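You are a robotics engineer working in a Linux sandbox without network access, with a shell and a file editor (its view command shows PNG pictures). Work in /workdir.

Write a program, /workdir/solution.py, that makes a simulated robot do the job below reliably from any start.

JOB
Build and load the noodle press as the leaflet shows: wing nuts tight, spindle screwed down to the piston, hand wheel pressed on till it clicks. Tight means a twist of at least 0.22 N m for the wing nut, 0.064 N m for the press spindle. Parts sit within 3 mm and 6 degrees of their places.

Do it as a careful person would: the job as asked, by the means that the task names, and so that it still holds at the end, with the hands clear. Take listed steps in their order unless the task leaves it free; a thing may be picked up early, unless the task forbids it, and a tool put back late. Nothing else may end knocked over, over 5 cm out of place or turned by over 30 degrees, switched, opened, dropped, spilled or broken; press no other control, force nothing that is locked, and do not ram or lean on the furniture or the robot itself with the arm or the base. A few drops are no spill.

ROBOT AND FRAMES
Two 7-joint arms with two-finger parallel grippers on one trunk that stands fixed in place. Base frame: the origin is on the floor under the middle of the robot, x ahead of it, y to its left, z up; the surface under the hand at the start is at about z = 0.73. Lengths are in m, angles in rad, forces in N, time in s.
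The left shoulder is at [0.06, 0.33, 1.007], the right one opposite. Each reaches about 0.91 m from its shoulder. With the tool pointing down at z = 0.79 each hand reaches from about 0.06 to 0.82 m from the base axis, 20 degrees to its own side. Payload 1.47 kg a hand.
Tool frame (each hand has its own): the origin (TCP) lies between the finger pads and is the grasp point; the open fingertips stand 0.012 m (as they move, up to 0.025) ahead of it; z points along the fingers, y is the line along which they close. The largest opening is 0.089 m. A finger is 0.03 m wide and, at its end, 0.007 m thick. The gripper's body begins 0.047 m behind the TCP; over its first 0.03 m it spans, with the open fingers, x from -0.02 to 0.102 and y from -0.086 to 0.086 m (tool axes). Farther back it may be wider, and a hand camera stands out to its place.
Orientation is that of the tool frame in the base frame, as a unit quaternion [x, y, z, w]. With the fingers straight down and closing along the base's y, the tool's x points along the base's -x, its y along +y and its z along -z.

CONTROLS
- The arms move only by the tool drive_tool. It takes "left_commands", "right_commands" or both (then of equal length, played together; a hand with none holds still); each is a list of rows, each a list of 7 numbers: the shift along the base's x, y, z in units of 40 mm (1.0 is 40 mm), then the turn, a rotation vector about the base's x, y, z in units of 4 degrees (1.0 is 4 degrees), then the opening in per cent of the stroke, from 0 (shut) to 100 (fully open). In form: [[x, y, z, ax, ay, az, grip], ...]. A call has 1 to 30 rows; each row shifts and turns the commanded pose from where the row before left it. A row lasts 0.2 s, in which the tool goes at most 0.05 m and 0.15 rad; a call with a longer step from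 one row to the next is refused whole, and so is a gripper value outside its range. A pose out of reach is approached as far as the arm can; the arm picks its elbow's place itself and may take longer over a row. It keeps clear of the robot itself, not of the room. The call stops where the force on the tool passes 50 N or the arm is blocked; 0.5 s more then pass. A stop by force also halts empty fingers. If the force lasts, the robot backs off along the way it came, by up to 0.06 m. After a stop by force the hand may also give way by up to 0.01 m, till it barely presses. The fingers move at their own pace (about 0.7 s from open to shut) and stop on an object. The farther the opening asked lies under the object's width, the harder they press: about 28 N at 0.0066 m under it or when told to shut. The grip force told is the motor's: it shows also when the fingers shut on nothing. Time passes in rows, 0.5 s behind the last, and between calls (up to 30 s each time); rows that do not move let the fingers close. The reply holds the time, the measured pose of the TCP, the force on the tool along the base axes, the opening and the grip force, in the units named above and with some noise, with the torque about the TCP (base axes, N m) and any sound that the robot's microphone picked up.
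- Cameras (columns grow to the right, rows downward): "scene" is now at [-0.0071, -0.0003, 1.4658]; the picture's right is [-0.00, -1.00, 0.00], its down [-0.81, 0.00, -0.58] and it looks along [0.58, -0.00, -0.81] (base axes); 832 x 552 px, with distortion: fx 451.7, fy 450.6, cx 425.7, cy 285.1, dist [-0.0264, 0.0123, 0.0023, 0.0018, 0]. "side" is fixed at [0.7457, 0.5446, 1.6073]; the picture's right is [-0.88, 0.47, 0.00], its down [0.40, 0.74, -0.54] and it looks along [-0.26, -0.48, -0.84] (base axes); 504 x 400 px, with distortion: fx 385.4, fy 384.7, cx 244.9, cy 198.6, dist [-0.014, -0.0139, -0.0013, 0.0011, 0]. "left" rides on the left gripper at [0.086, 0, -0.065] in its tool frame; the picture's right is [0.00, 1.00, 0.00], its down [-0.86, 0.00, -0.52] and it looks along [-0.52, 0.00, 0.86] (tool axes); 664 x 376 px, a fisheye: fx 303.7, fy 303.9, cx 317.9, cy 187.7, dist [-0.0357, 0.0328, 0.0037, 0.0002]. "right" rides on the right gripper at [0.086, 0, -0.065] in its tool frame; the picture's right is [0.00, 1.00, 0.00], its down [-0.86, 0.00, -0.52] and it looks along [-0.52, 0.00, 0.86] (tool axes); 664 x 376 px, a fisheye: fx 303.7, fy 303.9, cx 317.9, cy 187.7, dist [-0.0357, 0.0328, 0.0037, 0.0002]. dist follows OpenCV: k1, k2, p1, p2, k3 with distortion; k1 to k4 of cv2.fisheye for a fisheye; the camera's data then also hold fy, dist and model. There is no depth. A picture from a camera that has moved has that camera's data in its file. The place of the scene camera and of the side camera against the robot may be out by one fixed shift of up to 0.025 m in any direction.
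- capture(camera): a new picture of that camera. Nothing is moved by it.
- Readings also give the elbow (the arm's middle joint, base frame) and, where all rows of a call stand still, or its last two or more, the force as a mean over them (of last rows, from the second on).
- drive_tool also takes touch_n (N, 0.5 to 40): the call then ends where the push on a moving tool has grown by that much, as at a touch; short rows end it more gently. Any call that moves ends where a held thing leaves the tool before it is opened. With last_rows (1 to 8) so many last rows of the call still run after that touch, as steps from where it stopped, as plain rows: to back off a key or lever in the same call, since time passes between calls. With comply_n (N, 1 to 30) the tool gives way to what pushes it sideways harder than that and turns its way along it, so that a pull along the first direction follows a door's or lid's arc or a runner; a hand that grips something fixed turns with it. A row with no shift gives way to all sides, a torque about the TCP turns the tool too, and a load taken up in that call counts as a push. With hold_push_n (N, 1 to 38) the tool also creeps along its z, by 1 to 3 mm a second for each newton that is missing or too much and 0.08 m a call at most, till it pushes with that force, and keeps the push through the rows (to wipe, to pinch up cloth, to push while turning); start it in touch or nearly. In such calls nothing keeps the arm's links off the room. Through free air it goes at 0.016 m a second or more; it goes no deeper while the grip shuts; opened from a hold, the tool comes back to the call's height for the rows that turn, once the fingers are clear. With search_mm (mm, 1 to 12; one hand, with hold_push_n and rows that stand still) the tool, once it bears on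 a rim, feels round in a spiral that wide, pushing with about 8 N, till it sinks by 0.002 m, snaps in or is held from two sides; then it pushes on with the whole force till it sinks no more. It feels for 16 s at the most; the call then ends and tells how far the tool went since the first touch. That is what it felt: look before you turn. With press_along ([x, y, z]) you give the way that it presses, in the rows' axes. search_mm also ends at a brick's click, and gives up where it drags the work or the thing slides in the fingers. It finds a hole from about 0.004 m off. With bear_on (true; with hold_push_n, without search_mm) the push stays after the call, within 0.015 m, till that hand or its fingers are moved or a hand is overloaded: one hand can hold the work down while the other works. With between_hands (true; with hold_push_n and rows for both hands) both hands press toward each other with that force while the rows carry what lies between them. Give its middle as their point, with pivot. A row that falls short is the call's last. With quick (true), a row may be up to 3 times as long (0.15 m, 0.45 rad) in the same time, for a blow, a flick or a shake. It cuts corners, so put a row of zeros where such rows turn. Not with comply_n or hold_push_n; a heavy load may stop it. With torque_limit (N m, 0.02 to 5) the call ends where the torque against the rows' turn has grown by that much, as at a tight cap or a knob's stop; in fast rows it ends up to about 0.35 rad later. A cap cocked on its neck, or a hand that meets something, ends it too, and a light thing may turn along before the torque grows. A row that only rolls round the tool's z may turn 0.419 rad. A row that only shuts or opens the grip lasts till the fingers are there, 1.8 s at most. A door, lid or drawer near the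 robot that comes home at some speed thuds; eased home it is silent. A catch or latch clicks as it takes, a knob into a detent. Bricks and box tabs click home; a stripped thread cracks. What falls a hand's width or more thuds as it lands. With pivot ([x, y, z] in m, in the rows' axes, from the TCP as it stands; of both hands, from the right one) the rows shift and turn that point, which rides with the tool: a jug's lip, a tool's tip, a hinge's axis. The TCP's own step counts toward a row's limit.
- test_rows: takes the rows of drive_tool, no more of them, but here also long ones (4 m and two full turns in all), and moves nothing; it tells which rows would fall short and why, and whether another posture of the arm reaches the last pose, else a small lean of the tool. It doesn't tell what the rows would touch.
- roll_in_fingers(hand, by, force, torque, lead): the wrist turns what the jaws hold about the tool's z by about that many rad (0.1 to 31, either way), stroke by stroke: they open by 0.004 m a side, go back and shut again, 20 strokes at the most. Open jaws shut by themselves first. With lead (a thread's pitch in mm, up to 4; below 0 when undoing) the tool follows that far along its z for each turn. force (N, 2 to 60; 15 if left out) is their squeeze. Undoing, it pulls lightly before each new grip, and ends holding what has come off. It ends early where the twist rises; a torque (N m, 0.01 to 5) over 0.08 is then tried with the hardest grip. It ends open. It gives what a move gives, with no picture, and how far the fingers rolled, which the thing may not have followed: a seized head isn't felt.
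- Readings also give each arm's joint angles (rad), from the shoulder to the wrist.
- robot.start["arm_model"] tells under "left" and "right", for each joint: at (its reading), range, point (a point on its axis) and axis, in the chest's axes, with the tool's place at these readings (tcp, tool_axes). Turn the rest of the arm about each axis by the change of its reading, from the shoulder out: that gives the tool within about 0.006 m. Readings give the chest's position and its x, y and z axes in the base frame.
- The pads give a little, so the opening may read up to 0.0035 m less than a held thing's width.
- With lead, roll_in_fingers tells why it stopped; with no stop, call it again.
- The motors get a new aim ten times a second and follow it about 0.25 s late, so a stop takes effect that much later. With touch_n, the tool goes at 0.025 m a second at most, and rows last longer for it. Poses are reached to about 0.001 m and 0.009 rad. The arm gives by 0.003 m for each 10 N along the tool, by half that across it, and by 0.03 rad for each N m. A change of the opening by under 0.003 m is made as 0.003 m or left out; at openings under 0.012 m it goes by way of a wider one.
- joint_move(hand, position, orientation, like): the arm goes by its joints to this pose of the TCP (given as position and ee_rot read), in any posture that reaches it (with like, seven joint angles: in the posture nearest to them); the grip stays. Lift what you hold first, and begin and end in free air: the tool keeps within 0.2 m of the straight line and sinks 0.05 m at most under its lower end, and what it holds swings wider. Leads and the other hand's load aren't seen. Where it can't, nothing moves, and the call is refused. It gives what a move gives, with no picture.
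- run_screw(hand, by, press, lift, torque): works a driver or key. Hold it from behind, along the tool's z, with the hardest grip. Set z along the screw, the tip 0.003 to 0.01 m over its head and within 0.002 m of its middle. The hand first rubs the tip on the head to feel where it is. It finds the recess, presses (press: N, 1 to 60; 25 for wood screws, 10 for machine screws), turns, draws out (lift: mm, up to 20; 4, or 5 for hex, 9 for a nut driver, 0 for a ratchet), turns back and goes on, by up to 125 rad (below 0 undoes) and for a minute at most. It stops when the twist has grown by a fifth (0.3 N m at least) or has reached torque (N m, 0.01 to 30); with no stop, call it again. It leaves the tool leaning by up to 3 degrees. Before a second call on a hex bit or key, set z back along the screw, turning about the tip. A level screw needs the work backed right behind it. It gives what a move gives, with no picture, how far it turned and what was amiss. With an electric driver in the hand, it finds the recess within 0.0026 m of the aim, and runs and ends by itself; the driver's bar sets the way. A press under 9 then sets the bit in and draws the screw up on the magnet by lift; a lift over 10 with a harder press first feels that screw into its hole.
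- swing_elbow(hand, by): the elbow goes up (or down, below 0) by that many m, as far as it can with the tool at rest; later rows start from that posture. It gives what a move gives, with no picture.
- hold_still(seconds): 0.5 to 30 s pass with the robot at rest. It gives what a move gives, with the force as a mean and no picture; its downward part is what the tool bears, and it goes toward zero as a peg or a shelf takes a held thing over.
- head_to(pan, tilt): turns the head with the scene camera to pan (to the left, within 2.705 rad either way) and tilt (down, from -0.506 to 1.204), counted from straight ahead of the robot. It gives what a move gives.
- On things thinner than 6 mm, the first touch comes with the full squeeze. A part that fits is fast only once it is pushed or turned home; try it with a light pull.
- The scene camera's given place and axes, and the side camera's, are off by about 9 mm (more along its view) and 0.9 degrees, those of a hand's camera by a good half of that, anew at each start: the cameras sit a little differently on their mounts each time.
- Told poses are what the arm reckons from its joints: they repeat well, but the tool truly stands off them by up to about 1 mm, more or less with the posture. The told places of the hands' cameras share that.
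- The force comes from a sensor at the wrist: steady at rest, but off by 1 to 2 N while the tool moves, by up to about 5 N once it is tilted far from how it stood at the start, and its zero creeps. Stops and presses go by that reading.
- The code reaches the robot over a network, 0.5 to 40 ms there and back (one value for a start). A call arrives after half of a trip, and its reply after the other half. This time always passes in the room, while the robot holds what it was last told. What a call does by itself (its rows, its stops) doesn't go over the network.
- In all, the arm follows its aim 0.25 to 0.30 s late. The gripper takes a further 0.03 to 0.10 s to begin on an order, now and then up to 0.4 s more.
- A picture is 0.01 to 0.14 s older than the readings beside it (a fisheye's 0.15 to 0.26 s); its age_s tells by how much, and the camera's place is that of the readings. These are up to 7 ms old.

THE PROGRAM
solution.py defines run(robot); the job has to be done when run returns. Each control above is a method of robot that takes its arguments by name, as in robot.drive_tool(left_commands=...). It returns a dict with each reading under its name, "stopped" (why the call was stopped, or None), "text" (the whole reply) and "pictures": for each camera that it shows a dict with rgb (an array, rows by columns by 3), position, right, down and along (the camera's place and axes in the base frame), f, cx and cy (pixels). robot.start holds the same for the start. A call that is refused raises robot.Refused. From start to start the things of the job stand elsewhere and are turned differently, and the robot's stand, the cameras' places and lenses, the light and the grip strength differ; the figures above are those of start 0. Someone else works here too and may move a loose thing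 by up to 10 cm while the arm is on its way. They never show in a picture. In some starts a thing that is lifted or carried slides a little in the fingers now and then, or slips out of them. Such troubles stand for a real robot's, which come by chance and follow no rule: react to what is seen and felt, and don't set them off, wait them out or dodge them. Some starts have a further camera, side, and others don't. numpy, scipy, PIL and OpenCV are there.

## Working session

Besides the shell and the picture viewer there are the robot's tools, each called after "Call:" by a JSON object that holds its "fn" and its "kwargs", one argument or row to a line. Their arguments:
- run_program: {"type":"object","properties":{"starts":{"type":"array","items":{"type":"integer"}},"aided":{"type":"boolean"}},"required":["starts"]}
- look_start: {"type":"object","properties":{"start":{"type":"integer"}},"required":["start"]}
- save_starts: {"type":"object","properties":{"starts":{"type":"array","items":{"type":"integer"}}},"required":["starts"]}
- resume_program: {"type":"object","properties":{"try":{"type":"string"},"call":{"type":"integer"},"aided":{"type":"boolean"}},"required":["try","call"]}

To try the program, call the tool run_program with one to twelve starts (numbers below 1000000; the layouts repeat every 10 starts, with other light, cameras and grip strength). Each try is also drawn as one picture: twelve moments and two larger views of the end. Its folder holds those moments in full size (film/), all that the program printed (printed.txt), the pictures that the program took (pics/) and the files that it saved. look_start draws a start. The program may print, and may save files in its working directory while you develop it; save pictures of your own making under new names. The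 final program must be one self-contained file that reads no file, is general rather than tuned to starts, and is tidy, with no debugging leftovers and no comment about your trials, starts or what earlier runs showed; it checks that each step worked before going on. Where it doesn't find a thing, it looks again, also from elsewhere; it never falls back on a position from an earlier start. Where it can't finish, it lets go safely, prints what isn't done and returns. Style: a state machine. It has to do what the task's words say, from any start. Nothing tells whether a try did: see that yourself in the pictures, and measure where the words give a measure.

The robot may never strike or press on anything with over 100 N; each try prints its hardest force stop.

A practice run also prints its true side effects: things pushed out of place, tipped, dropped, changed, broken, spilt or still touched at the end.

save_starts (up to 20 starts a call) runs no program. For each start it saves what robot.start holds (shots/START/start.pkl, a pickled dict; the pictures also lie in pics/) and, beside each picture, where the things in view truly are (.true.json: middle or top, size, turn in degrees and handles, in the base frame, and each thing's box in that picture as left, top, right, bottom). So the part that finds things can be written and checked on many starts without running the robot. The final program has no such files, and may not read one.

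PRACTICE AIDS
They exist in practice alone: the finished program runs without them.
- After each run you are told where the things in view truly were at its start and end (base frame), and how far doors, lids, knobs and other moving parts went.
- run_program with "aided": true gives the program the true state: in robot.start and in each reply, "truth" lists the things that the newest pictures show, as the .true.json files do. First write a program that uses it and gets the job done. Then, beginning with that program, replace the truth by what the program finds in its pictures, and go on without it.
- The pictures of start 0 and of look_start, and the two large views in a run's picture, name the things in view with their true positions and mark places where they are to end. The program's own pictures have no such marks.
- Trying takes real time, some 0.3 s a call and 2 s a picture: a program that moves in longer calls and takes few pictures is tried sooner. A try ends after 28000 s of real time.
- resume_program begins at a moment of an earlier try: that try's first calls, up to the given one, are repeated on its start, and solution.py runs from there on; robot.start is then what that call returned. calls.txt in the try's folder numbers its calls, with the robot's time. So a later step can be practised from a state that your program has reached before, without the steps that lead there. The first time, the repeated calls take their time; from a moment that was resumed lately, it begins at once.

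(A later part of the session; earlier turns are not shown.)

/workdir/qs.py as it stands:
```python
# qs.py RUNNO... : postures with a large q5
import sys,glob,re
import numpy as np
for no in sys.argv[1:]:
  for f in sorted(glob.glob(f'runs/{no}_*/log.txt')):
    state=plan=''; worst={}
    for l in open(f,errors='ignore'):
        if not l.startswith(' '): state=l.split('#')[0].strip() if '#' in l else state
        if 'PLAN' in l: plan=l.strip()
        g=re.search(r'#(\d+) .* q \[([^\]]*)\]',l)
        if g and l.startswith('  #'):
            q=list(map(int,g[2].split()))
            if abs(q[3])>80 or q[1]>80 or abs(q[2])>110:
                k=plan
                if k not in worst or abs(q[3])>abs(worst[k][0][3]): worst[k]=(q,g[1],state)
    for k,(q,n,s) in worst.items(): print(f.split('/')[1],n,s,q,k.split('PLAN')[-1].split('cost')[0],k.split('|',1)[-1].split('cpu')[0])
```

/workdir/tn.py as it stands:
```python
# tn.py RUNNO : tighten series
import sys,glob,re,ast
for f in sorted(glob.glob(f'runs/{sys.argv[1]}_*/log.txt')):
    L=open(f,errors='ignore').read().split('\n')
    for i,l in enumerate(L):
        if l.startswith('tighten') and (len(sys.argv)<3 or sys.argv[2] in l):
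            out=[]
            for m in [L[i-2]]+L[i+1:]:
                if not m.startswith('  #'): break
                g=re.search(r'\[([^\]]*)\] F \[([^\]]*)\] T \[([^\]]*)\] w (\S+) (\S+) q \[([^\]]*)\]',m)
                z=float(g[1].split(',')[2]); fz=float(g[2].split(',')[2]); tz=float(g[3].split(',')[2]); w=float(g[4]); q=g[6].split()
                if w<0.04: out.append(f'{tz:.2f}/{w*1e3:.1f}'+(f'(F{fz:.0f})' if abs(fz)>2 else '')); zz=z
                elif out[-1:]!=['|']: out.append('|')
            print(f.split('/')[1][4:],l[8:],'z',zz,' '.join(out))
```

Call:
{"fn": "run_program", "kwargs": {
  "starts": [40,41,42,43,44,45,46,47,48,49],
  "aided": true
}}

```text
start 40: the program ran to its end; ended at 1484 s after 701 calls; force stops 0; side effects: none; picture: runs/024_start40/film.png
truly, at the start (base frame, m): noodle press base middle [0.456, 0.031, 0.818], turned 1.0 degrees; noodle bowl middle [0.58, 0.177, 0.744], turned -83.0 degrees; bamboo sieve middle [0.555, 0.314, 0.749], turned -61.0 degrees; short pillar middle [0.665, 0.088, 0.755], turned -99.0 degrees; long pillar middle [0.428, 0.248, 0.765], turned -55.0 degrees; short pillar middle [0.765, 0.251, 0.755], turned 142.0 degrees; long pillar middle [0.374, 0.172, 0.765], turned 70.0 degrees; ring yoke middle [0.69, -0.053, 0.736], turned -90.0 degrees; press bridge middle [0.768, -0.02, 0.74], turned -90.0 degrees; brass die middle [0.414, -0.338, 0.742], turned 101.0 degrees; copper die middle [0.55, -0.33, 0.742], turned 149.0 degrees; black die middle [0.597, -0.16, 0.742], turned 90.0 degrees; red seal middle [0.717, -0.232, 0.756], turned -87.0 degrees; brass barrel middle [0.637, 0.324, 0.755], turned 178.0 degrees; rice dough middle [0.904, 0.259, 0.754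], turned -66.0 degrees; wooden piston middle [0.728, 0.381, 0.742], turned 96.0 degrees
truly, at the end (base frame, m): noodle press base middle [0.456, 0.031, 0.818], turned 1.0 degrees; noodle bowl middle [0.457, 0.044, 0.758], turned -158.0 degrees; bamboo sieve middle [0.458, 0.045, 0.767], turned -96.0 degrees; short pillar middle [0.361, 0.043, 0.769], turned -169.0 degrees; long pillar middle [0.551, 0.045, 0.841], turned -68.0 degrees; short pillar middle [0.552, 0.045, 0.769], turned 33.0 degrees; long pillar middle [0.362, 0.043, 0.841], turned 63.0 degrees; ring yoke middle [0.457, 0.044, 0.8], turned 1.0 degrees; press bridge middle [0.456, 0.044, 0.886], turned 0.0 degrees; brass die middle [0.457, 0.044, 0.806], turned 148.0 degrees; copper die middle [0.369, -0.002, 0.756], turned -151.0 degrees; black die middle [0.544, 0.0, 0.756], turned 121.0 degrees; red seal middle [0.458, 0.044, 0.808], turned -116.0 degrees; brass barrel middle [0.457, 0.044, 0.835], turned 148.0 degrees; rice dough middle [0.458, 0.043, 0.822], turned -125.0 degrees; wooden piston middle [0.457, 0.044, 0.858], turned 72.0 degrees
done 19 t 1484.0 cpu 99 MB 257

start 41: the program ran to its end; ended at 1719 s after 791 calls; force stops 0; side effects: none; picture: runs/024_start41/film.png
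truly, at the start (base frame, m): noodle press base middle [0.568, -0.02, 0.818], turned -90.0 degrees; noodle bowl middle [0.55, 0.2, 0.744], turned -111.0 degrees; bamboo sieve middle [0.313, 0.135, 0.749], turned -74.0 degrees; short pillar middle [0.393, 0.23, 0.755], turned -13.0 degrees; long pillar middle [0.783, 0.345, 0.765], turned 30.0 degrees; short pillar middle [0.447, 0.07, 0.755], turned 80.0 degrees; long pillar middle [0.725, 0.325, 0.765], turned -58.0 degrees; ring yoke middle [0.691, -0.045, 0.736], turned 98.0 degrees; press bridge middle [0.768, -0.02, 0.74], turned -90.0 degrees; brass die middle [0.425, -0.048, 0.742], turned -71.0 degrees; copper die middle [0.585, -0.307, 0.742], turned -142.0 degrees; black die middle [0.415, -0.155, 0.742], turned -141.0 degrees; red seal middle [0.713, -0.258, 0.756], turned -75.0 degrees; brass barrel middle [0.694, 0.459, 0.755], turned -30.0 degrees; rice dough middle [0.696, 0.115, 0.754], turned 16.0 degrees; wooden piston middle [0.55, 0.334, 0.742], turned 165.0 degrees
truly, at the end (base frame, m): noodle press base middle [0.568, -0.02, 0.818], turned -90.0 degrees; noodle bowl middle [0.58, -0.021, 0.758], turned -23.0 degrees; bamboo sieve middle [0.58, -0.02, 0.767], turned -105.0 degrees; short pillar middle [0.58, -0.115, 0.769], turned -6.0 degrees; long pillar middle [0.581, -0.115, 0.841], turned -7.0 degrees; short pillar middle [0.582, 0.075, 0.769], turned 61.0 degrees; long pillar middle [0.581, 0.074, 0.841], turned -90.0 degrees; ring yoke middle [0.581, -0.021, 0.8], turned -90.0 degrees; press bridge middle [0.581, -0.019, 0.886], turned -90.0 degrees; brass die middle [0.581, -0.021, 0.806], turned -86.0 degrees; copper die middle [0.536, 0.069, 0.756], turned -172.0 degrees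; black die middle [0.536, -0.108, 0.756], turned -51.0 degrees; red seal middle [0.581, -0.021, 0.808], turned 45.0 degrees; brass barrel middle [0.581, -0.021, 0.835], turned -60.0 degrees; rice dough middle [0.58, -0.021, 0.822], turned 4.0 degrees; wooden piston middle [0.581, -0.021, 0.858], turned 141.0 degrees
done 19 t 1719.0 cpu 151 MB 282

start 42: the program ran to its end; ended at 1405 s after 686 calls; force stops 0; side effects: none; picture: runs/024_start42/film.png
truly, at the start (base frame, m): noodle press base middle [0.56, -0.063, 0.818], turned -88.0 degrees; noodle bowl middle [0.33, 0.102, 0.744], turned -74.0 degrees; bamboo sieve middle [0.44, 0.366, 0.749], turned -87.0 degrees; short pillar middle [0.584, 0.129, 0.755], turned -59.0 degrees; long pillar middle [0.578, 0.208, 0.765], turned -27.0 degrees; short pillar middle [0.866, 0.302, 0.755], turned 169.0 degrees; long pillar middle [0.489, 0.255, 0.765], turned -165.0 degrees; ring yoke middle [0.689, -0.014, 0.736], turned -88.0 degrees; press bridge middle [0.761, 0.036, 0.74], turned -93.0 degrees; brass die middle [0.413, -0.098, 0.742], turned -148.0 degrees; copper die middle [0.485, -0.362, 0.742], turned -24.0 degrees; black die middle [0.564, -0.278, 0.742], turned 16.0 degrees; red seal middle [0.721, -0.245, 0.756], turned -90.0 degrees; brass barrel middle [0.585, 0.325, 0.755], turned -7.0 degrees; rice dough middle [0.627, 0.385, 0.754], turned 40.0 degrees; wooden piston middle [0.737, 0.341, 0.742], turned -125.0 degrees
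truly, at the end (base frame, m): noodle press base middle [0.559, -0.063, 0.818], turned -88.0 degrees; noodle bowl middle [0.572, -0.064, 0.758], turned -179.0 degrees; bamboo sieve middle [0.572, -0.064, 0.767], turned -130.0 degrees; short pillar middle [0.57, 0.032, 0.769], turned 50.0 degrees; long pillar middle [0.57, 0.032, 0.841], turned -37.0 degrees; short pillar middle [0.575, -0.158, 0.769], turned 161.0 degrees; long pillar middle [0.575, -0.157, 0.841], turned -132.0 degrees; ring yoke middle [0.573, -0.064, 0.8], turned 92.0 degrees; press bridge middle [0.572, -0.063, 0.886], turned -88.0 degrees; brass die middle [0.573, -0.064, 0.806], turned -146.0 degrees; copper die middle [0.524, 0.024, 0.756], turned 38.0 degrees; black die middle [0.53, -0.153, 0.756], turned 106.0 degrees; red seal middle [0.573, -0.064, 0.808], turned -130.0 degrees; brass barrel middle [0.572, -0.064, 0.835], turned -65.0 degrees; rice dough middle [0.572, -0.065, 0.822], turned -8.0 degrees; wooden piston middle [0.573, -0.064, 0.858], turned -166.0 degrees
done 19 t 1404.9 cpu 93 MB 259

start 43: the program ran to its end; ended at 1413 s after 674 calls; force stops 0; side effects: none; picture: runs/024_start43/film.png
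truly, at the start (base frame, m): noodle press base middle [0.461, 0.093, 0.818], turned 10.0 degrees; noodle bowl middle [0.414, 0.28, 0.744], turned 59.0 degrees; bamboo sieve middle [0.536, 0.267, 0.749], turned -99.0 degrees; short pillar middle [0.744, 0.477, 0.755], turned 32.0 degrees; long pillar middle [0.83, 0.326, 0.765], turned 124.0 degrees; short pillar middle [0.599, 0.312, 0.755], turned 179.0 degrees; long pillar middle [0.78, 0.364, 0.765], turned -146.0 degrees; ring yoke middle [0.7, -0.008, 0.736], turned -90.0 degrees; press bridge middle [0.768, 0.03, 0.74], turned -90.0 degrees; brass die middle [0.59, -0.067, 0.742], turned 89.0 degrees; copper die middle [0.294, -0.195, 0.742], turned -22.0 degrees; black die middle [0.501, -0.066, 0.742], turned 150.0 degrees; red seal middle [0.718, -0.22, 0.756], turned -87.0 degrees; brass barrel middle [0.651, 0.238, 0.755], turned 66.0 degrees; rice dough middle [0.568, 0.441, 0.754], turned 123.0 degrees; wooden piston middle [0.656, 0.338, 0.742], turned 168.0 degrees
truly, at the end (base frame, m): noodle press base middle [0.461, 0.093, 0.818], turned 10.0 degrees; noodle bowl middle [0.459, 0.107, 0.758], turned 10.0 degrees; bamboo sieve middle [0.459, 0.107, 0.767], turned -119.0 degrees; short pillar middle [0.553, 0.123, 0.769], turned -92.0 degrees; long pillar middle [0.552, 0.123, 0.841], turned 119.0 degrees; short pillar middle [0.366, 0.09, 0.769], turned 12.0 degrees; long pillar middle [0.366, 0.09, 0.841], turned 90.0 degrees; ring yoke middle [0.459, 0.107, 0.8], turned 10.0 degrees; press bridge middle [0.46, 0.106, 0.886], turned 10.0 degrees; brass die middle [0.458, 0.107, 0.806], turned 84.0 degrees; copper die middle [0.38, 0.046, 0.756], turned 124.0 degrees; black die middle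 [0.554, 0.077, 0.756], turned -95.0 degrees; red seal middle [0.458, 0.108, 0.808], turned -126.0 degrees; brass barrel middle [0.458, 0.108, 0.835], turned 46.0 degrees; rice dough middle [0.457, 0.108, 0.822], turned 85.0 degrees; wooden piston middle [0.458, 0.108, 0.858], turned 135.0 degrees
done 19 t 1413.3 cpu 82 MB 259

start 44: the program ran to its end; ended at 1463 s after 702 calls; force stops 0; side effects: none; picture: runs/024_start44/film.png
truly, at the start (base frame, m): noodle press base middle [0.463, -0.094, 0.818], turned 178.0 degrees; noodle bowl middle [0.393, 0.25, 0.744], turned 4.0 degrees; bamboo sieve middle [0.59, 0.108, 0.749], turned 97.0 degrees; short pillar middle [0.516, 0.051, 0.755], turned -52.0 degrees; long pillar middle [0.574, 0.331, 0.765], turned -109.0 degrees; short pillar middle [0.723, 0.434, 0.755], turned 152.0 degrees; long pillar middle [0.601, 0.197, 0.765], turned 33.0 degrees; ring yoke middle [0.684, -0.071, 0.736], turned -89.0 degrees; press bridge middle [0.768, -0.02, 0.74], turned -90.0 degrees; brass die middle [0.525, -0.265, 0.742], turned 3.0 degrees; copper die middle [0.384, -0.306, 0.742], turned 78.0 degrees; black die middle [0.466, -0.387, 0.742], turned -120.0 degrees; red seal middle [0.721, -0.245, 0.756], turned -90.0 degrees; brass barrel middle [0.374, 0.104, 0.755], turned -31.0 degrees; rice dough middle [0.83, 0.276, 0.754], turned -128.0 degrees; wooden piston middle [0.626, 0.339, 0.742], turned -13.0 degrees
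truly, at the end (base frame, m): noodle press base middle [0.463, -0.094, 0.818], turned 178.0 degrees; noodle bowl middle [0.463, -0.107, 0.758], turned 61.0 degrees; bamboo sieve middle [0.463, -0.107, 0.767], turned 95.0 degrees; short pillar middle [0.558, -0.11, 0.769], turned -72.0 degrees; long pillar middle [0.368, -0.104, 0.841], turned -170.0 degrees; short pillar middle [0.367, -0.104, 0.769], turned 2.0 degrees; long pillar middle [0.557, -0.111, 0.841], turned -18.0 degrees; ring yoke middle [0.463, -0.106, 0.8], turned -2.0 degrees; press bridge middle [0.462, -0.107, 0.886], turned -2.0 degrees; brass die middle [0.462, -0.106, 0.806], turned 23.0 degrees; copper die middle [0.552, -0.065, 0.756], turned -57.0 degrees; black die middle [0.376, -0.059, 0.756], turned -92.0 degrees; red seal middle [0.462, -0.106, 0.808], turned -145.0 degrees; brass barrel middle [0.463, -0.106, 0.835], turned -63.0 degrees; rice dough middle [0.464, -0.105, 0.822], turned -163.0 degrees; wooden piston middle [0.463, -0.106, 0.858], turned -58.0 degrees
done 19 t 1463.3 cpu 102 MB 261

start 45: the program ran to its end; ended at 1438 s after 703 calls; force stops 0; side effects: none; picture: runs/024_start45/film.png
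truly, at the start (base frame, m): noodle press base middle [0.438, -0.114, 0.818], turned -6.0 degrees; noodle bowl middle [0.376, 0.27, 0.744], turned -34.0 degrees; bamboo sieve middle [0.516, 0.209, 0.749], turned -165.0 degrees; short pillar middle [0.557, -0.005, 0.755], turned -72.0 degrees; long pillar middle [0.647, 0.262, 0.765], turned 83.0 degrees; short pillar middle [0.573, 0.139, 0.755], turned 83.0 degrees; long pillar middle [0.619, 0.396, 0.765], turned 165.0 degrees; ring yoke middle [0.688, 0.019, 0.736], turned -90.0 degrees; press bridge middle [0.767, 0.022, 0.74], turned -91.0 degrees; brass die middle [0.531, -0.238, 0.742], turned -93.0 degrees; copper die middle [0.507, -0.314, 0.742], turned -90.0 degrees; black die middle [0.622, -0.178, 0.742], turned -10.0 degrees; red seal middle [0.806, -0.195, 0.756], turned -118.0 degrees; brass barrel middle [0.736, 0.462, 0.755], turned -92.0 degrees; rice dough middle [0.764, 0.221, 0.754], turned -92.0 degrees; wooden piston middle [0.569, 0.3, 0.742], turned -116.0 degrees
truly, at the end (base frame, m): noodle press base middle [0.438, -0.114, 0.818], turned -6.0 degrees; noodle bowl middle [0.44, -0.1, 0.758], turned -54.0 degrees; bamboo sieve middle [0.441, -0.101, 0.767], turned 158.0 degrees; short pillar middle [0.345, -0.091, 0.769], turned -116.0 degrees; long pillar middle [0.345, -0.091, 0.841], turned 29.0 degrees; short pillar middle [0.534, -0.11, 0.769], turned -29.0 degrees; long pillar middle [0.534, -0.111, 0.841], turned 99.0 degrees; ring yoke middle [0.44, -0.101, 0.8], turned 174.0 degrees; press bridge middle [0.44, -0.101, 0.886], turned 174.0 degrees; brass die middle [0.439, -0.101, 0.806], turned -83.0 degrees; copper die middle [0.347, -0.137, 0.756], turned -21.0 degrees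; black die middle [0.522, -0.154, 0.756], turned 13.0 degrees; red seal middle [0.439, -0.1, 0.808], turned -40.0 degrees; brass barrel middle [0.438, -0.1, 0.835], turned -171.0 degrees; rice dough middle [0.439, -0.099, 0.822], turned -150.0 degrees; wooden piston middle [0.438, -0.1, 0.858], turned -170.0 degrees
done 19 t 1438.2 cpu 94 MB 259

start 46: the program ran to its end; ended at 1470 s after 692 calls; force stops 0; side effects: none; picture: runs/024_start46/film.png
truly, at the start (base frame, m): noodle press base middle [0.574, -0.014, 0.818], turned -89.0 degrees; noodle bowl middle [0.543, 0.194, 0.744], turned -99.0 degrees; bamboo sieve middle [0.533, 0.363, 0.749], turned 121.0 degrees; short pillar middle [0.415, 0.07, 0.755], turned -9.0 degrees; long pillar middle [0.805, 0.262, 0.765], turned -155.0 degrees; short pillar middle [0.659, 0.214, 0.755], turned 32.0 degrees; long pillar middle [0.361, 0.121, 0.765], turned 123.0 degrees; ring yoke middle [0.689, -0.029, 0.736], turned -90.0 degrees; press bridge middle [0.768, -0.02, 0.74], turned -90.0 degrees; brass die middle [0.437, -0.353, 0.742], turned 84.0 degrees; copper die middle [0.36, -0.264, 0.742], turned 33.0 degrees; black die middle [0.377, -0.159, 0.742], turned 123.0 degrees; red seal middle [0.732, -0.243, 0.756], turned -101.0 degrees; brass barrel middle [0.634, 0.31, 0.755], turned -114.0 degrees; rice dough middle [0.652, 0.152, 0.754], turned -96.0 degrees; wooden piston middle [0.746, 0.172, 0.742], turned -6.0 degrees
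truly, at the end (base frame, m): noodle press base middle [0.573, -0.015, 0.818], turned -89.0 degrees; noodle bowl middle [0.587, -0.015, 0.758], turned -10.0 degrees; bamboo sieve middle [0.587, -0.014, 0.767], turned 92.0 degrees; short pillar middle [0.588, -0.109, 0.769], turned 2.0 degrees; long pillar middle [0.588, -0.109, 0.841], turned 132.0 degrees; short pillar middle [0.585, 0.081, 0.769], turned 109.0 degrees; long pillar middle [0.584, 0.081, 0.841], turned 124.0 degrees; ring yoke middle [0.586, -0.015, 0.8], turned 91.0 degrees; press bridge middle [0.586, -0.014, 0.886], turned -89.0 degrees; brass die middle [0.587, -0.016, 0.806], turned 114.0 degrees; copper die middle [0.54, 0.072, 0.756], turned 79.0 degrees; black die middle [0.543, -0.103, 0.756], turned -147.0 degrees; red seal middle [0.587, -0.017, 0.808], turned -135.0 degrees; brass barrel middle [0.587, -0.016, 0.835], turned -143.0 degrees; rice dough middle [0.588, -0.017, 0.822], turned -111.0 degrees; wooden piston middle [0.586, -0.016, 0.858], turned -55.0 degrees
done 19 t 1470.3 cpu 115 MB 260

start 47: the program ran to its end; ended at 1574 s after 751 calls; force stops 0; side effects: none; picture: runs/024_start47/film.png
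truly, at the start (base frame, m): noodle press base middle [0.551, 0.048, 0.818], turned -85.0 degrees; noodle bowl middle [0.445, 0.281, 0.744], turned -176.0 degrees; bamboo sieve middle [0.581, 0.412, 0.749], turned 83.0 degrees; short pillar middle [0.677, 0.478, 0.755], turned -28.0 degrees; long pillar middle [0.413, 0.054, 0.765], turned 80.0 degrees; short pillar middle [0.802, 0.317, 0.755], turned -62.0 degrees; long pillar middle [0.511, 0.411, 0.765], turned -160.0 degrees; ring yoke middle [0.688, 0.058, 0.736], turned -91.0 degrees; press bridge middle [0.763, 0.032, 0.74], turned -91.0 degrees; brass die middle [0.518, -0.262, 0.742], turned 90.0 degrees; copper die middle [0.774, -0.369, 0.742], turned -96.0 degrees; black die middle [0.388, -0.11, 0.742], turned -53.0 degrees; red seal middle [0.726, -0.191, 0.756], turned -93.0 degrees; brass barrel middle [0.679, 0.268, 0.755], turned 56.0 degrees; rice dough middle [0.747, 0.267, 0.754], turned 78.0 degrees; wooden piston middle [0.739, 0.43, 0.742], turned 169.0 degrees
truly, at the end (base frame, m): noodle press base middle [0.551, 0.048, 0.818], turned -85.0 degrees; noodle bowl middle [0.564, 0.048, 0.758], turned 40.0 degrees; bamboo sieve middle [0.564, 0.047, 0.767], turned 43.0 degrees; short pillar middle [0.571, -0.046, 0.769], turned 132.0 degrees; long pillar middle [0.557, 0.143, 0.841], turned 100.0 degrees; short pillar middle [0.556, 0.144, 0.769], turned -116.0 degrees; long pillar middle [0.571, -0.045, 0.841], turned 137.0 degrees; ring yoke middle [0.565, 0.049, 0.8], turned 95.0 degrees; press bridge middle [0.564, 0.049, 0.886], turned -85.0 degrees; brass die middle [0.565, 0.049, 0.806], turned 111.0 degrees; copper die middle [0.512, 0.133, 0.756], turned 29.0 degrees;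 black die middle [0.526, -0.043, 0.756], turned -137.0 degrees; red seal middle [0.565, 0.049, 0.808], turned -74.0 degrees; brass barrel middle [0.564, 0.049, 0.835], turned 30.0 degrees; rice dough middle [0.564, 0.049, 0.822], turned 25.0 degrees; wooden piston middle [0.564, 0.049, 0.858], turned 126.0 degrees
done 19 t 1574.0 cpu 98 MB 259

start 48: the program ran to its end; ended at 1550 s after 749 calls; force stops 0; side effects: none; picture: runs/024_start48/film.png
truly, at the start (base frame, m): noodle press base middle [0.519, -0.115, 0.818], turned -90.0 degrees; noodle bowl middle [0.754, 0.315, 0.744], turned -147.0 degrees; bamboo sieve middle [0.607, 0.205, 0.749], turned -129.0 degrees; short pillar middle [0.396, 0.113, 0.755], turned 63.0 degrees; long pillar middle [0.422, -0.017, 0.765], turned -105.0 degrees; short pillar middle [0.73, 0.217, 0.755], turned 41.0 degrees; long pillar middle [0.461, 0.145, 0.765], turned -150.0 degrees; ring yoke middle [0.668, -0.066, 0.736], turned -96.0 degrees; press bridge middle [0.768, -0.12, 0.74], turned -90.0 degrees; brass die middle [0.381, -0.416, 0.742], turned -147.0 degrees; copper die middle [0.624, -0.37, 0.742], turned -111.0 degrees; black die middle [0.38, -0.284, 0.742], turned -61.0 degrees; red seal middle [0.721, -0.345, 0.756], turned -90.0 degrees; brass barrel middle [0.697, 0.141, 0.755], turned -159.0 degrees; rice dough middle [0.575, 0.117, 0.754], turned -26.0 degrees; wooden piston middle [0.333, 0.166, 0.742], turned 52.0 degrees
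truly, at the end (base frame, m): noodle press base middle [0.519, -0.115, 0.818], turned -90.0 degrees; noodle bowl middle [0.531, -0.115, 0.758], turned 137.0 degrees; bamboo sieve middle [0.532, -0.116, 0.767], turned -158.0 degrees; short pillar middle [0.531, -0.021, 0.769], turned -109.0 degrees; long pillar middle [0.531, -0.02, 0.841], turned -110.0 degrees; short pillar middle [0.532, -0.21, 0.769], turned 68.0 degrees; long pillar middle [0.532, -0.21, 0.841], turned -177.0 degrees; ring yoke middle [0.531, -0.115, 0.8], turned -90.0 degrees; press bridge middle [0.532, -0.115, 0.886], turned -90.0 degrees; brass die middle [0.531, -0.115, 0.806], turned -101.0 degrees; copper die middle [0.486, -0.028, 0.756], turned -138.0 degrees; black die middle [0.487, -0.203, 0.756], turned 44.0 degrees; red seal middle [0.53, -0.115, 0.808], turned 40.0 degrees; brass barrel middle [0.53, -0.115, 0.835], turned 171.0 degrees; rice dough middle [0.529, -0.114, 0.822], turned -57.0 degrees; wooden piston middle [0.531, -0.115, 0.858], turned 18.0 degrees
done 19 t 1550.2 cpu 109 MB 261

start 49: the program ran to its end; ended at 1687 s after 819 calls; force stops 0; side effects: none; picture: runs/024_start49/film.png
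truly, at the start (base frame, m): noodle press base middle [0.568, -0.02, 0.818], turned -90.0 degrees; noodle bowl middle [0.378, 0.286, 0.744], turned 107.0 degrees; bamboo sieve middle [0.779, 0.362, 0.749], turned -104.0 degrees; short pillar middle [0.479, 0.203, 0.755], turned -131.0 degrees; long pillar middle [0.509, 0.315, 0.765], turned 85.0 degrees; short pillar middle [0.609, 0.367, 0.755], turned -19.0 degrees; long pillar middle [0.584, 0.217, 0.765], turned 164.0 degrees; ring yoke middle [0.692, -0.029, 0.736], turned -93.0 degrees; press bridge middle [0.763, -0.023, 0.74], turned -88.0 degrees; brass die middle [0.469, -0.237, 0.742], turned -79.0 degrees; copper die middle [0.383, -0.208, 0.742], turned 80.0 degrees; black die middle [0.408, -0.326, 0.742], turned -164.0 degrees; red seal middle [0.732, -0.232, 0.756], turned -84.0 degrees; brass barrel middle [0.61, 0.283, 0.755], turned -163.0 degrees; rice dough middle [0.7, 0.122, 0.754], turned -136.0 degrees; wooden piston middle [0.4, 0.077, 0.742], turned 6.0 degrees
truly, at the end (base frame, m): noodle press base middle [0.568, -0.02, 0.818], turned -90.0 degrees; noodle bowl middle [0.581, -0.019, 0.758], turned -117.0 degrees; bamboo sieve middle [0.582, -0.02, 0.767], turned -165.0 degrees; short pillar middle [0.581, 0.075, 0.769], turned -173.0 degrees; long pillar middle [0.581, -0.114, 0.841], turned -6.0 degrees; short pillar middle [0.581, -0.115, 0.769], turned 31.0 degrees; long pillar middle [0.581, 0.074, 0.841], turned 167.0 degrees; ring yoke middle [0.581, -0.021, 0.8], turned -90.0 degrees; press bridge middle [0.581, -0.02, 0.886], turned -90.0 degrees; brass die middle [0.581, -0.021, 0.806], turned -71.0 degrees; copper die middle [0.536, 0.069, 0.756], turned 125.0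 degrees; black die middle [0.536, -0.108, 0.756], turned 135.0 degrees; red seal middle [0.582, -0.022, 0.808], turned -122.0 degrees; brass barrel middle [0.581, -0.022, 0.835], turned 137.0 degrees; rice dough middle [0.581, -0.021, 0.822], turned -141.0 degrees; wooden piston middle [0.581, -0.022, 0.858], turned 2.0 degrees
done 19 t 1687.0 cpu 116 MB 262
```

```bash
cd /workdir && for r in runs/024_start4?; do echo "== $r"; grep -a "^PRINT" $r/log.txt | cut -c1-170; done; python3 tn.py 024 2>&1 | cut -c1-220 | tail -40; python3 qs.py 024 2>&1 | tail -20 | cut -c1-200
```

```text
== runs/024_start40
PRINT bowl: the fingers did not shut on the part
== runs/024_start41
PRINT yoke: the hand met something on its way to the part
PRINT piston: the part is no longer where it was
PRINT spindle: the part is not to be seen
PRINT spindle: the part is not to be seen
== runs/024_start42
PRINT black die: the part is no longer where it was
== runs/024_start43
== runs/024_start44
PRINT copper die: the hand met something on its way to the part
PRINT dough: stopped in row 12 (left hand): the held thing left the tool; the commanded pose is now the measured one
== runs/024_start45
PRINT bridge: stopped in row 7 (left hand): the held thing left the tool; the commanded pose is now the measured one
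== runs/024_start46
== runs/024_start47
PRINT bowl: the fingers did not shut on the part
PRINT bridge: stopped in row 5 (left hand): the held thing left the tool; the commanded pose is now the measured one
== runs/024_start48
PRINT wing nut: the part has swung in the fingers
PRINT wing nut: stopped in row 5 (right hand): the held thing left the tool; the commanded pose is now the measured one
== runs/024_start49
PRINT yoke: the hand met something on its way to the part
PRINT brass die: stopped in row 5 (right hand): the held thing left the tool; the commanded pose is now the measured one
PRINT long pillar: stopped in row 7 (left hand): the held thing left the tool; the commanded pose is now the measured one
PRINT long pillar: the part does not go into its seat
PRINT long pillar: stopped in row 14 (left hand): the held thing left the tool; the commanded pose is now the measured one
start40 [15] wing nut #472 z 0.917 -0.17/18.0 | 0.01/18.0 | 0.01/18.0 0.07/18.0 0.05/18.0 0.00/17.7 -0.02/17.7 -0.03/17.1 -0.06/17.1 -0.03/16.8 0.16/16.8 0.46/17.1 0.45/17.1 0.30/16.8
start40 [16] wing nut #574 z 0.9168 -0.13/16.8 | 0.00/16.8 | 0.00/16.8 0.13/16.8 0.13/16.8 0.15/16.8 0.17/16.8 0.16/16.5 0.23/16.5 0.33/16.8 0.24/16.8 0.22/16.8 0.45/17.1 0.29/16.8 0.16/16.8 0.35/17.1 0.55/17.1 0.44/17.1
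start40 [17] spindle #650 z 0.946 -0.10/27.5 | 0.01/27.5 | 0.01/27.5 0.11/27.5 0.13/27.5 0.10/27.5 0.11/27.5 0.39/28.1 0.40/28.1 0.40/28.1
start41 [15] wing nut #493 z 0.9177 -0.10/18.0 | -0.02/18.0 | -0.03/18.0 0.05/17.7 0.01/17.7 -0.02/17.7 -0.01/17.3 -0.08/16.7 0.10/16.7 0.40/16.7 0.38/17.3 0.35/17.3 0.50/17.3 0.35/17.3 0.30/17.3
start41 [16] wing nut #580 z 0.9169 -0.16/18.0 | -0.03/18.0 | 0.00/18.0 0.02/18.0 0.04/17.7 0.02/17.7 -0.03/17.7 -0.04/17.3 -0.04/17.3 0.18/16.7 0.48/17.3 0.27/17.3 0.17/17.3 0.34/17.3 0.56/17.7 0.57/17.3 0.33/17.3
start41 [17] spindle #744 z 0.9456 -0.11/27.5 | -0.03/27.5 | -0.02/27.5 0.11/27.5 0.12/27.5 0.11/27.5 0.44/27.5 0.49/27.5 0.43/27.5
start42 [15] wing nut #465 z 0.9169 -0.12/16.8 | -0.01/16.8 | 0.02/16.8 0.07/16.8 0.14/16.8 0.14/16.8 0.17/16.8 0.21/16.8 0.21/16.8 0.35/16.8 0.39/17.1 0.37/17.1 0.47/17.1 0.33/17.1 0.26/17.1
start42 [16] wing nut #570 z 0.917 -0.15/16.8 | -0.04/16.8 | -0.03/16.8 0.09/16.8 0.11/16.8 0.12/16.8 0.17/16.8 0.17/16.8 0.18/16.8 0.26/16.8 0.35/16.8 0.29/16.8 0.29/16.8 0.41/16.8 0.43/17.1 0.31/17.1 0.33/16.8
start42 [17] spindle #644 z 0.9471 -0.10/27.3 | -0.01/27.3 | -0.01/27.6 0.10/27.6 0.11/27.6 0.09/27.6 0.38/27.6 0.36/27.6 0.35/27.6
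start43 [15] wing nut #475 z 0.9162 -0.14/16.7 | -0.01/16.7 | -0.02/16.7 0.11/16.7 0.15/16.7 0.13/16.7 0.16/16.7 0.25/16.7 0.23/16.7 0.23/16.7 0.29/17.2 0.25/17.2 0.27/17.2 0.39/17.2 0.42/17.6 0.46/17.2 0.35/17.2
start43 [16] wing nut #560 z 0.917 -0.17/17.6 | -0.04/17.6 | -0.02/17.6 -0.01/17.6 -0.02/17.2 -0.10/17.2 0.04/16.7 0.21/16.7 0.23/16.7 0.21/17.2 0.30/17.2 0.53/17.2 0.44/17.2 0.29/17.2
start43 [17] spindle #630 z 0.9459 -0.11/27.5 | -0.05/27.5 | -0.04/27.5 0.12/27.5 0.10/27.5 0.12/27.5 0.46/27.5 0.48/27.5 0.43/27.5
start44 [15] wing nut #493 z 0.9169 -0.09/16.7 | 0.03/16.7 | 0.00/16.7 0.16/16.7 0.16/16.7 0.22/16.7 0.25/16.7 0.32/16.7 0.35/16.7 0.35/16.7 0.35/16.7 0.33/17.3 0.35/17.3 0.51/17.3 0.35/17.3 0.43/17.3
start44 [16] wing nut #587 z 0.9176 -0.10/17.3 | -0.01/17.3 0.12/16.7 0.15/17.3 0.16/17.3 0.17/17.3 0.23/17.3 0.30/17.3 0.32/17.3 0.34/17.3 0.37/17.3 0.43/17.3 0.37/17.3 0.31/17.3
start44 [17] spindle #654 z 0.9465 -0.04/27.5 | -0.02/27.5 | -0.02/27.5 0.10/27.5 0.10/27.5 0.11/27.5 0.11/27.5 0.26/27.5 0.35/27.5 0.31/27.5
start45 [15] wing nut #496 z 0.9163 -0.03/16.8 | 0.03/16.8 | 0.00/16.8 0.12/16.8 0.16/16.8 0.19/16.8 0.15/16.8 0.25/16.8 0.23/16.8 0.23/16.8 0.35/16.8 0.24/16.8 0.25/16.8 0.50/16.8 0.44/16.8 0.26/16.8
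start45 [16] wing nut #579 z 0.9166 -0.10/16.8 | 0.03/16.8 | 0.00/16.8 0.13/16.8 0.10/16.8 0.21/16.8 0.24/16.8 0.16/16.8 0.18/16.8 0.15/16.8 0.39/16.8 0.43/16.8 0.29/16.8 0.37/16.8 0.50/16.8 0.25/16.8 0.27/16.8 0.58/17.2
start45 [17] spindle #660 z 0.9467 -0.07/27.5 | 0.03/27.5 | 0.03/27.5 0.12/27.5 0.12/27.5 0.11/27.5 0.41/28.1 0.37/28.1 0.40/28.1
start46 [15] wing nut #456 z 0.9169 -0.18/16.6 | -0.01/16.6 | -0.03/16.6 0.17/16.6 0.19/16.6 0.28/16.6 0.22/16.6 0.36/16.6 0.30/16.6 0.34/17.0 0.36/17.0 0.45/17.0 0.36/17.0 0.33/17.0
start46 [16] wing nut #547 z 0.9177 -0.16/16.6 | -0.01/16.6 0.10/16.6 0.09/16.6 0.13/16.6 0.19/16.6 0.21/16.6 0.22/16.6 0.22/16.6 0.26/16.6 0.31/16.6 0.39/17.0 0.49/17.0 0.42/17.0 0.34/17.0
start46 [17] spindle #650 z 0.9471 -0.05/27.4 | -0.01/27.4 | -0.02/27.8 0.09/27.8 0.10/27.8 0.24/27.4(F2) 0.20/27.4(F2) 0.22/27.4(F2)
start47 [15] wing nut #504 z 0.9164 -0.11/16.7 | -0.01/16.7 | -0.01/16.7 0.12/16.7 0.12/16.7 0.15/16.7 0.14/16.7 0.18/16.7 0.24/16.7 0.22/17.1 0.36/17.1 0.37/17.1 0.31/17.1 0.55/17.1 0.25/17.1 0.30/17.1
start47 [16] wing nut #606 z 0.9167 -0.16/17.9 | -0.04/17.9 | 0.01/17.9 0.06/17.5 0.04/17.5 0.00/17.5 -0.02/17.1 -0.05/17.1 0.03/16.7 0.20/16.7 0.45/16.7 0.28/16.7 0.17/16.7 0.53/16.7 0.29/16.7 0.20/16.7 0.52/16.7 0.45/1
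start47 [17] spindle #710 z 0.9458 -0.11/27.4 | -0.03/27.4 | -0.02/27.7 0.11/27.7 0.07/27.7 0.09/27.7 0.42/27.7 0.40/27.7 0.39/27.7
start48 [15] wing nut #481 z 0.917 -0.11/16.8 | -0.01/16.8 | 0.02/16.8 0.12/16.8 0.15/16.8 0.16/16.8 0.14/16.8 0.20/16.8 0.22/16.8 0.23/16.8 0.33/17.2 0.27/17.2 0.37/17.2 0.37/17.2 0.53/17.2 0.42/17.2 0.36/17.2
start48 [16] wing nut #610 z 0.917 -0.07/16.8 | -0.03/16.8 | -0.01/16.8 0.09/16.8 0.12/16.8 0.15/16.8 0.11/16.8 0.17/16.8 0.14/16.8 0.29/16.8 0.19/16.8 0.26/16.8 0.46/16.8 0.38/16.8 0.21/16.8 0.44/17.2 0.39/16.8 0.22/16.
start48 [17] spindle #688 z 0.9468 -0.12/27.2 | 0.00/27.2 | -0.02/27.2 0.12/27.6 0.12/27.6 0.12/27.6 0.38/27.6 0.36/27.6 0.34/27.6
start49 [15] wing nut #600 z 0.9172 -0.22/18.0 | -0.04/18.0 | -0.04/18.0 0.01/17.7 0.01/17.7 0.00/17.7 -0.08/17.1 -0.05/16.8 0.12/16.8 0.37/17.1 0.33/17.1 0.34/17.1 0.57/17.1 0.49/17.1 0.40/17.1
start49 [16] wing nut #685 z 0.9174 -0.08/16.8 | 0.02/16.8 | 0.00/16.8 0.07/16.8 0.07/16.8 0.21/16.8 0.11/16.8 0.24/16.8 0.23/16.8 0.16/16.8 0.24/16.8 0.40/16.8 0.39/16.8 0.26/16.8 0.47/16.8 0.38/16.8 0.24/16.8
start49 [17] spindle #777 z 0.9469 -0.06/27.5 | -0.04/27.5 | -0.04/27.5 0.11/27.5 0.10/27.5 0.11/27.5 0.25/27.5 0.31/27.5 0.22/27.5
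024_start40 495 approach [16] wing nut [-152, 50, 144, -28, 28]  wing nut S right   sw22 r1 s0.613 b0.71 | sw22 r77 s0.360 b0.61 
024_start40 615 insert [17] spindle [1, 5, 27, 82, -125]  spindle P right   sw21 r-14 s0.583 b1.00 | sw60 r71 s0.355 b0.82 
024_start40 668 check [17] spindle [113, 39, -159, 13, -20]  spindle F left   sw2 r5 s0.461 b0.97 | sw0 r6 s0.457 b0.96 
024_start41 621 survey [17] spindle [147, 43, -139, 43, -29]  wing nut F right   sw0 r84 s0.294 b0.58 | sw0 r-7 s0.514 b0.96 
024_start41 711 insert [17] spindle [-7, 11, 29, 109, -136]  spindle P right   sw12 r80 s0.624 b0.98 | sw67 r46 s0.354 b0.59 
024_start43 207 approach [6] yoke [-147, 54, 142, -30, 31]  yoke F right   sw0 r-114 s0.620 b0.96 | sw0 r-35 s0.557 b0.93 
024_start44 406 approach [14] bridge [-148, 53, 142, -30, 31]  bridge F right   sw0 r-42 s0.539 b0.86 | sw0 r-29 s0.439 b0.92 
024_start45 174 insert [5] short pillar [-117, -39, 151, 70, -94]  short pillar F left   sw30 r63 s0.400 b0.58 | sw30 r-47 s0.476 b0.55 
024_start45 178 approach [6] yoke [-151, 51, 143, -28, 29]  yoke F left   sw0 r113 s0.605 b0.94 | sw0 r40 s0.537 b0.91 
024_start45 387 approach [14] bridge [-151, 52, 143, -28, 29]  bridge F left   sw0 r12 s0.371 b0.66 | sw0 r40 s0.544 b0.97 
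024_start45 629 approach [17] spindle [-128, 67, 140, -40, 46]  spindle F right   sw1 r-7 s0.412 b0.95 | sw0 r-7 s0.416 b0.96 
024_start46 122 approach [3] sieve [-146, 55, 142, -31, 33]  sieve F left   sw0 r-4 s0.398 b0.72 | sw0 r4 s0.555 b0.91 
024_start46 399 take [15] wing nut [-74, -50, 118, 58, 34]  wing nut F left   sw0 r72 s0.431 b0.72 | sw0 r-4 s0.530 b0.97 
024_start46 601 take [17] spindle [-54, -39, 112, -5, -66]  spindle P right   sw43 r69 s0.310 b0.85 | sw37 r-40 s0.424 b0.59 
024_start46 666 approach [18] wheel [-133, 48, 142, -28, -10]  wheel F right   sw0 r-4 s0.389 b0.67 | sw0 r0 s0.573 b1.00 
024_start47 2 survey [0] bowl [-151, 51, 143, -28, 29]  
024_start47 677 insert [17] spindle [18, 14, 15, 103, -126]  spindle P right   sw20 r75 s0.335 b0.72 | sw60 r42 s0.385 b0.52 
024_start49 153 insert [4] short pillar [-83, -60, 113, 65, 10]  short pillar F left   sw30 r95 s0.352 b0.76 | sw30 r52 s0.413 b0.51 
024_start49 455 take [12] long pillar [46, 19, -15, 99, -151]  long pillar F left   sw45 r-70 s0.292 b0.65 | sw45 r82 s0.501 b0.96 
024_start49 744 insert [17] spindle [2, 9, 23, 104, -128]  spindle P right   sw20 r-62 s0.500 b0.90 | sw60 r44 s0.365 b0.55 
```

```bash
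cd /workdir && for s in 40 47; do grep -a -B22 "^PRINT bowl" runs/024_start$s/log.txt | cut -c1-200 | grep -av "found" | tail -18; grep -a -A40 "^PRINT bowl" runs/024_start$s/log.txt | grep -a "fit bowl\|found\|PLAN" | cut -c1-200 | head -4; echo; done
```

```text
approach [0] bowl #46
  #47 t131  r n17  [0.301, -0.5006, 1.0995] F [-0.01, 0.42, 0.06] T [-0.05, 0.07, -0.01] w 0.0887 0.1 q [ 11 -43 -29 -19  18] 
  #48 t133 joint_move r n0 {'hand': 'right', 'position': [0.3, -0.5, 1.1], 'like': [-0.6162969373960713, -0.6, 0.0, 2.2, 0.0, 1.55, -0.09269816179777246], 'orientation': [0.9659258262890682, -0.258819
  #49 t138  l n22  [0.5383, 0.1355, 0.8394] F [0.63, -0.44, 0.02] T [0.06, 0.09, 0.02] w 0.0275 0.1 q [ -1  18  28 -30   2] 
  #50 capture
    fit bowl 0.76 d [-0.28 -0.15  0.  ] rot [0. 0. 0.] at [0.5807, 0.1772, 0.73]
take [0] bowl #50
  #51 t140  l n5  [0.5418, 0.1384, 0.8146] F [0.51, -0.29, 0.01] T [0.05, 0.07, 0.02] w 0.0275 0.1 q [ -3  22  29 -34   5] 
  #52 t143  l n11 {'touch_n': 3.5} [0.5487, 0.1459, 0.7706] F [0.6, -0.1, 0.2] T [0.02, 0.09, 0.02] w 0.0275 0.1 q [ -1  28  25 -39   8] 
  #53 t144  l n4  [0.5487, 0.1458, 0.7706] F [0.5, -0.15, 0.17] T [0.02, 0.08, 0.01] w 0.0275 0.0 q [ -1  28  25 -39   8] 
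  #54 capture
    truth-belief [74.3 22.8 -0.5]
    fit bowl 0.03 d [0.82 6.26 0.  ] rot [0. 0. 0.] at [0.5815, 0.1834, 0.73]
    fit bowl 0.40 d [-0.02  0.    0.  ] rot [0. 0. 0.] at [0.5807, 0.1772, 0.73]
  #55 t145  l n4  [0.5486, 0.1458, 0.7706] F [0.51, -0.12, 0.19] T [0.03, 0.07, 0.02] w 0.0275 0.1 q [ -1  28  25 -39   8] 
  #56 t147  l n3  [0.5486, 0.1455, 0.7707] F [0.46, -0.26, 0.02] T [0.05, 0.08, 0.03] w 0.0 23.0 q [  0  28  25 -39   8] 
  TROUBLE the fingers did not shut on the part
PRINT bowl: the fingers did not shut on the part
    fit bowl 0.01 d [-7.18 -2.97  0.  ] rot [0. 0. 0.] at [0.5735, 0.1742, 0.73]
    fit bowl 0.01 d [-10.3    7.7    0.14] rot [ 7.05  2.01 -0.08] at [0.5704, 0.1849, 0.7301]
  found [('bowl', '', [0.656, 0.2, 0.744], 0)] cpu 1.2
  PLAN bowl F left cost 0.7 (0.7 0.0 0.0) w 0.006 lean -0/-12 tip [ 0. 40. 16.] drop 0.0 | sw12 r87 s0.439 b0.56 | sw12 r26 s0.363 b0.62 cpu 0.0

  PLAN bowl F left cost 0.9 (0.7 0.1 0.1) w 0.006 lean -0/-12 tip [ 0. 40. 16.] drop 0.0 | sw12 r-7 s0.313 b0.66 | sw12 r130 s0.424 b0.62 cpu 1.1
approach [0] bowl #46
  #47 t135  r n17  [0.3005, -0.5001, 1.1002] F [-0.57, 0.21, -0.09] T [-0.01, -0.02, 0.01] w 0.0889 0.1 q [ 10 -43 -28 -19  17] 
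  #48 t136 joint_move r n0 {'hand': 'right', 'position': [0.3, -0.5, 1.1], 'like': [-0.6162969373960713, -0.6, 0.0, 2.2, 0.0, 1.55, -0.09269816179777246], 'orientation': [0.9659258262890682, -0.258819
  #49 t141  l n17  [0.446, 0.3411, 0.8392] F [0.4, -0.16, -0.03] T [0.02, 0.02, 0.0] w 0.0277 0.0 q [-15  -2   8  19 -21] 
  #50 capture
    fit bowl 0.76 d [-0.6   0.08  0.  ] rot [0. 0. 0.] at [0.4449, 0.2811, 0.73]
take [0] bowl #50
  #51 t142  l n5  [0.4453, 0.3361, 0.8144] F [0.54, -0.23, -0.18] T [0.03, 0.05, 0.0] w 0.0277 0.1 q [-14   1   9  20 -22] 
  #52 t145  l n10 {'touch_n': 3.5} [0.4449, 0.3272, 0.7704] F [0.4, -0.3, 0.0] T [0.03, 0.03, -0.02] w 0.0277 0.1 q [-13   8  10  22 -23] 
  #53 t146  l n4  [0.445, 0.3273, 0.7706] F [0.42, -0.33, 0.02] T [0.03, 0.03, -0.02] w 0.0277 0.0 q [-13   8  10  22 -23] 
  #54 capture
    truth-belief [-56.9  77.9  -0.5]
    fit bowl 0.03 d [2.25 3.51 0.  ] rot [0. 0. 0.] at [0.4472, 0.2846, 0.73]
    fit bowl 0.31 d [0.   0.01 0.  ] rot [0. 0. 0.] at [0.4449, 0.2811, 0.73]
  #55 t148  l n3  [0.445, 0.3273, 0.7706] F [0.45, -0.37, 0.01] T [0.04, 0.05, -0.02] w 0.0 23.0 q [-13   8  10  22 -23] 
  TROUBLE the fingers did not shut on the part
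PRINT bowl: the fingers did not shut on the part
    fit bowl 0.00 d [2.09 0.91 0.  ] rot [0. 0. 0.] at [0.447, 0.282, 0.73]
    fit bowl 0.01 d [-8.68  4.32  2.43] rot [-10.79   7.9    0.39] at [0.4362, 0.2854, 0.7324]
  found [('bowl', '', [0.388, 0.36, 0.744], 0)] cpu 0.9
  PLAN bowl F left cost 0.9 (0.7 0.2 0.0) w 0.006 lean -0/12 tip [  0. -40.  16.] drop 0.0 | sw12 r63 s0.338 b0.80 | sw12 r-50 s0.424 b0.62 cpu 0.0
```

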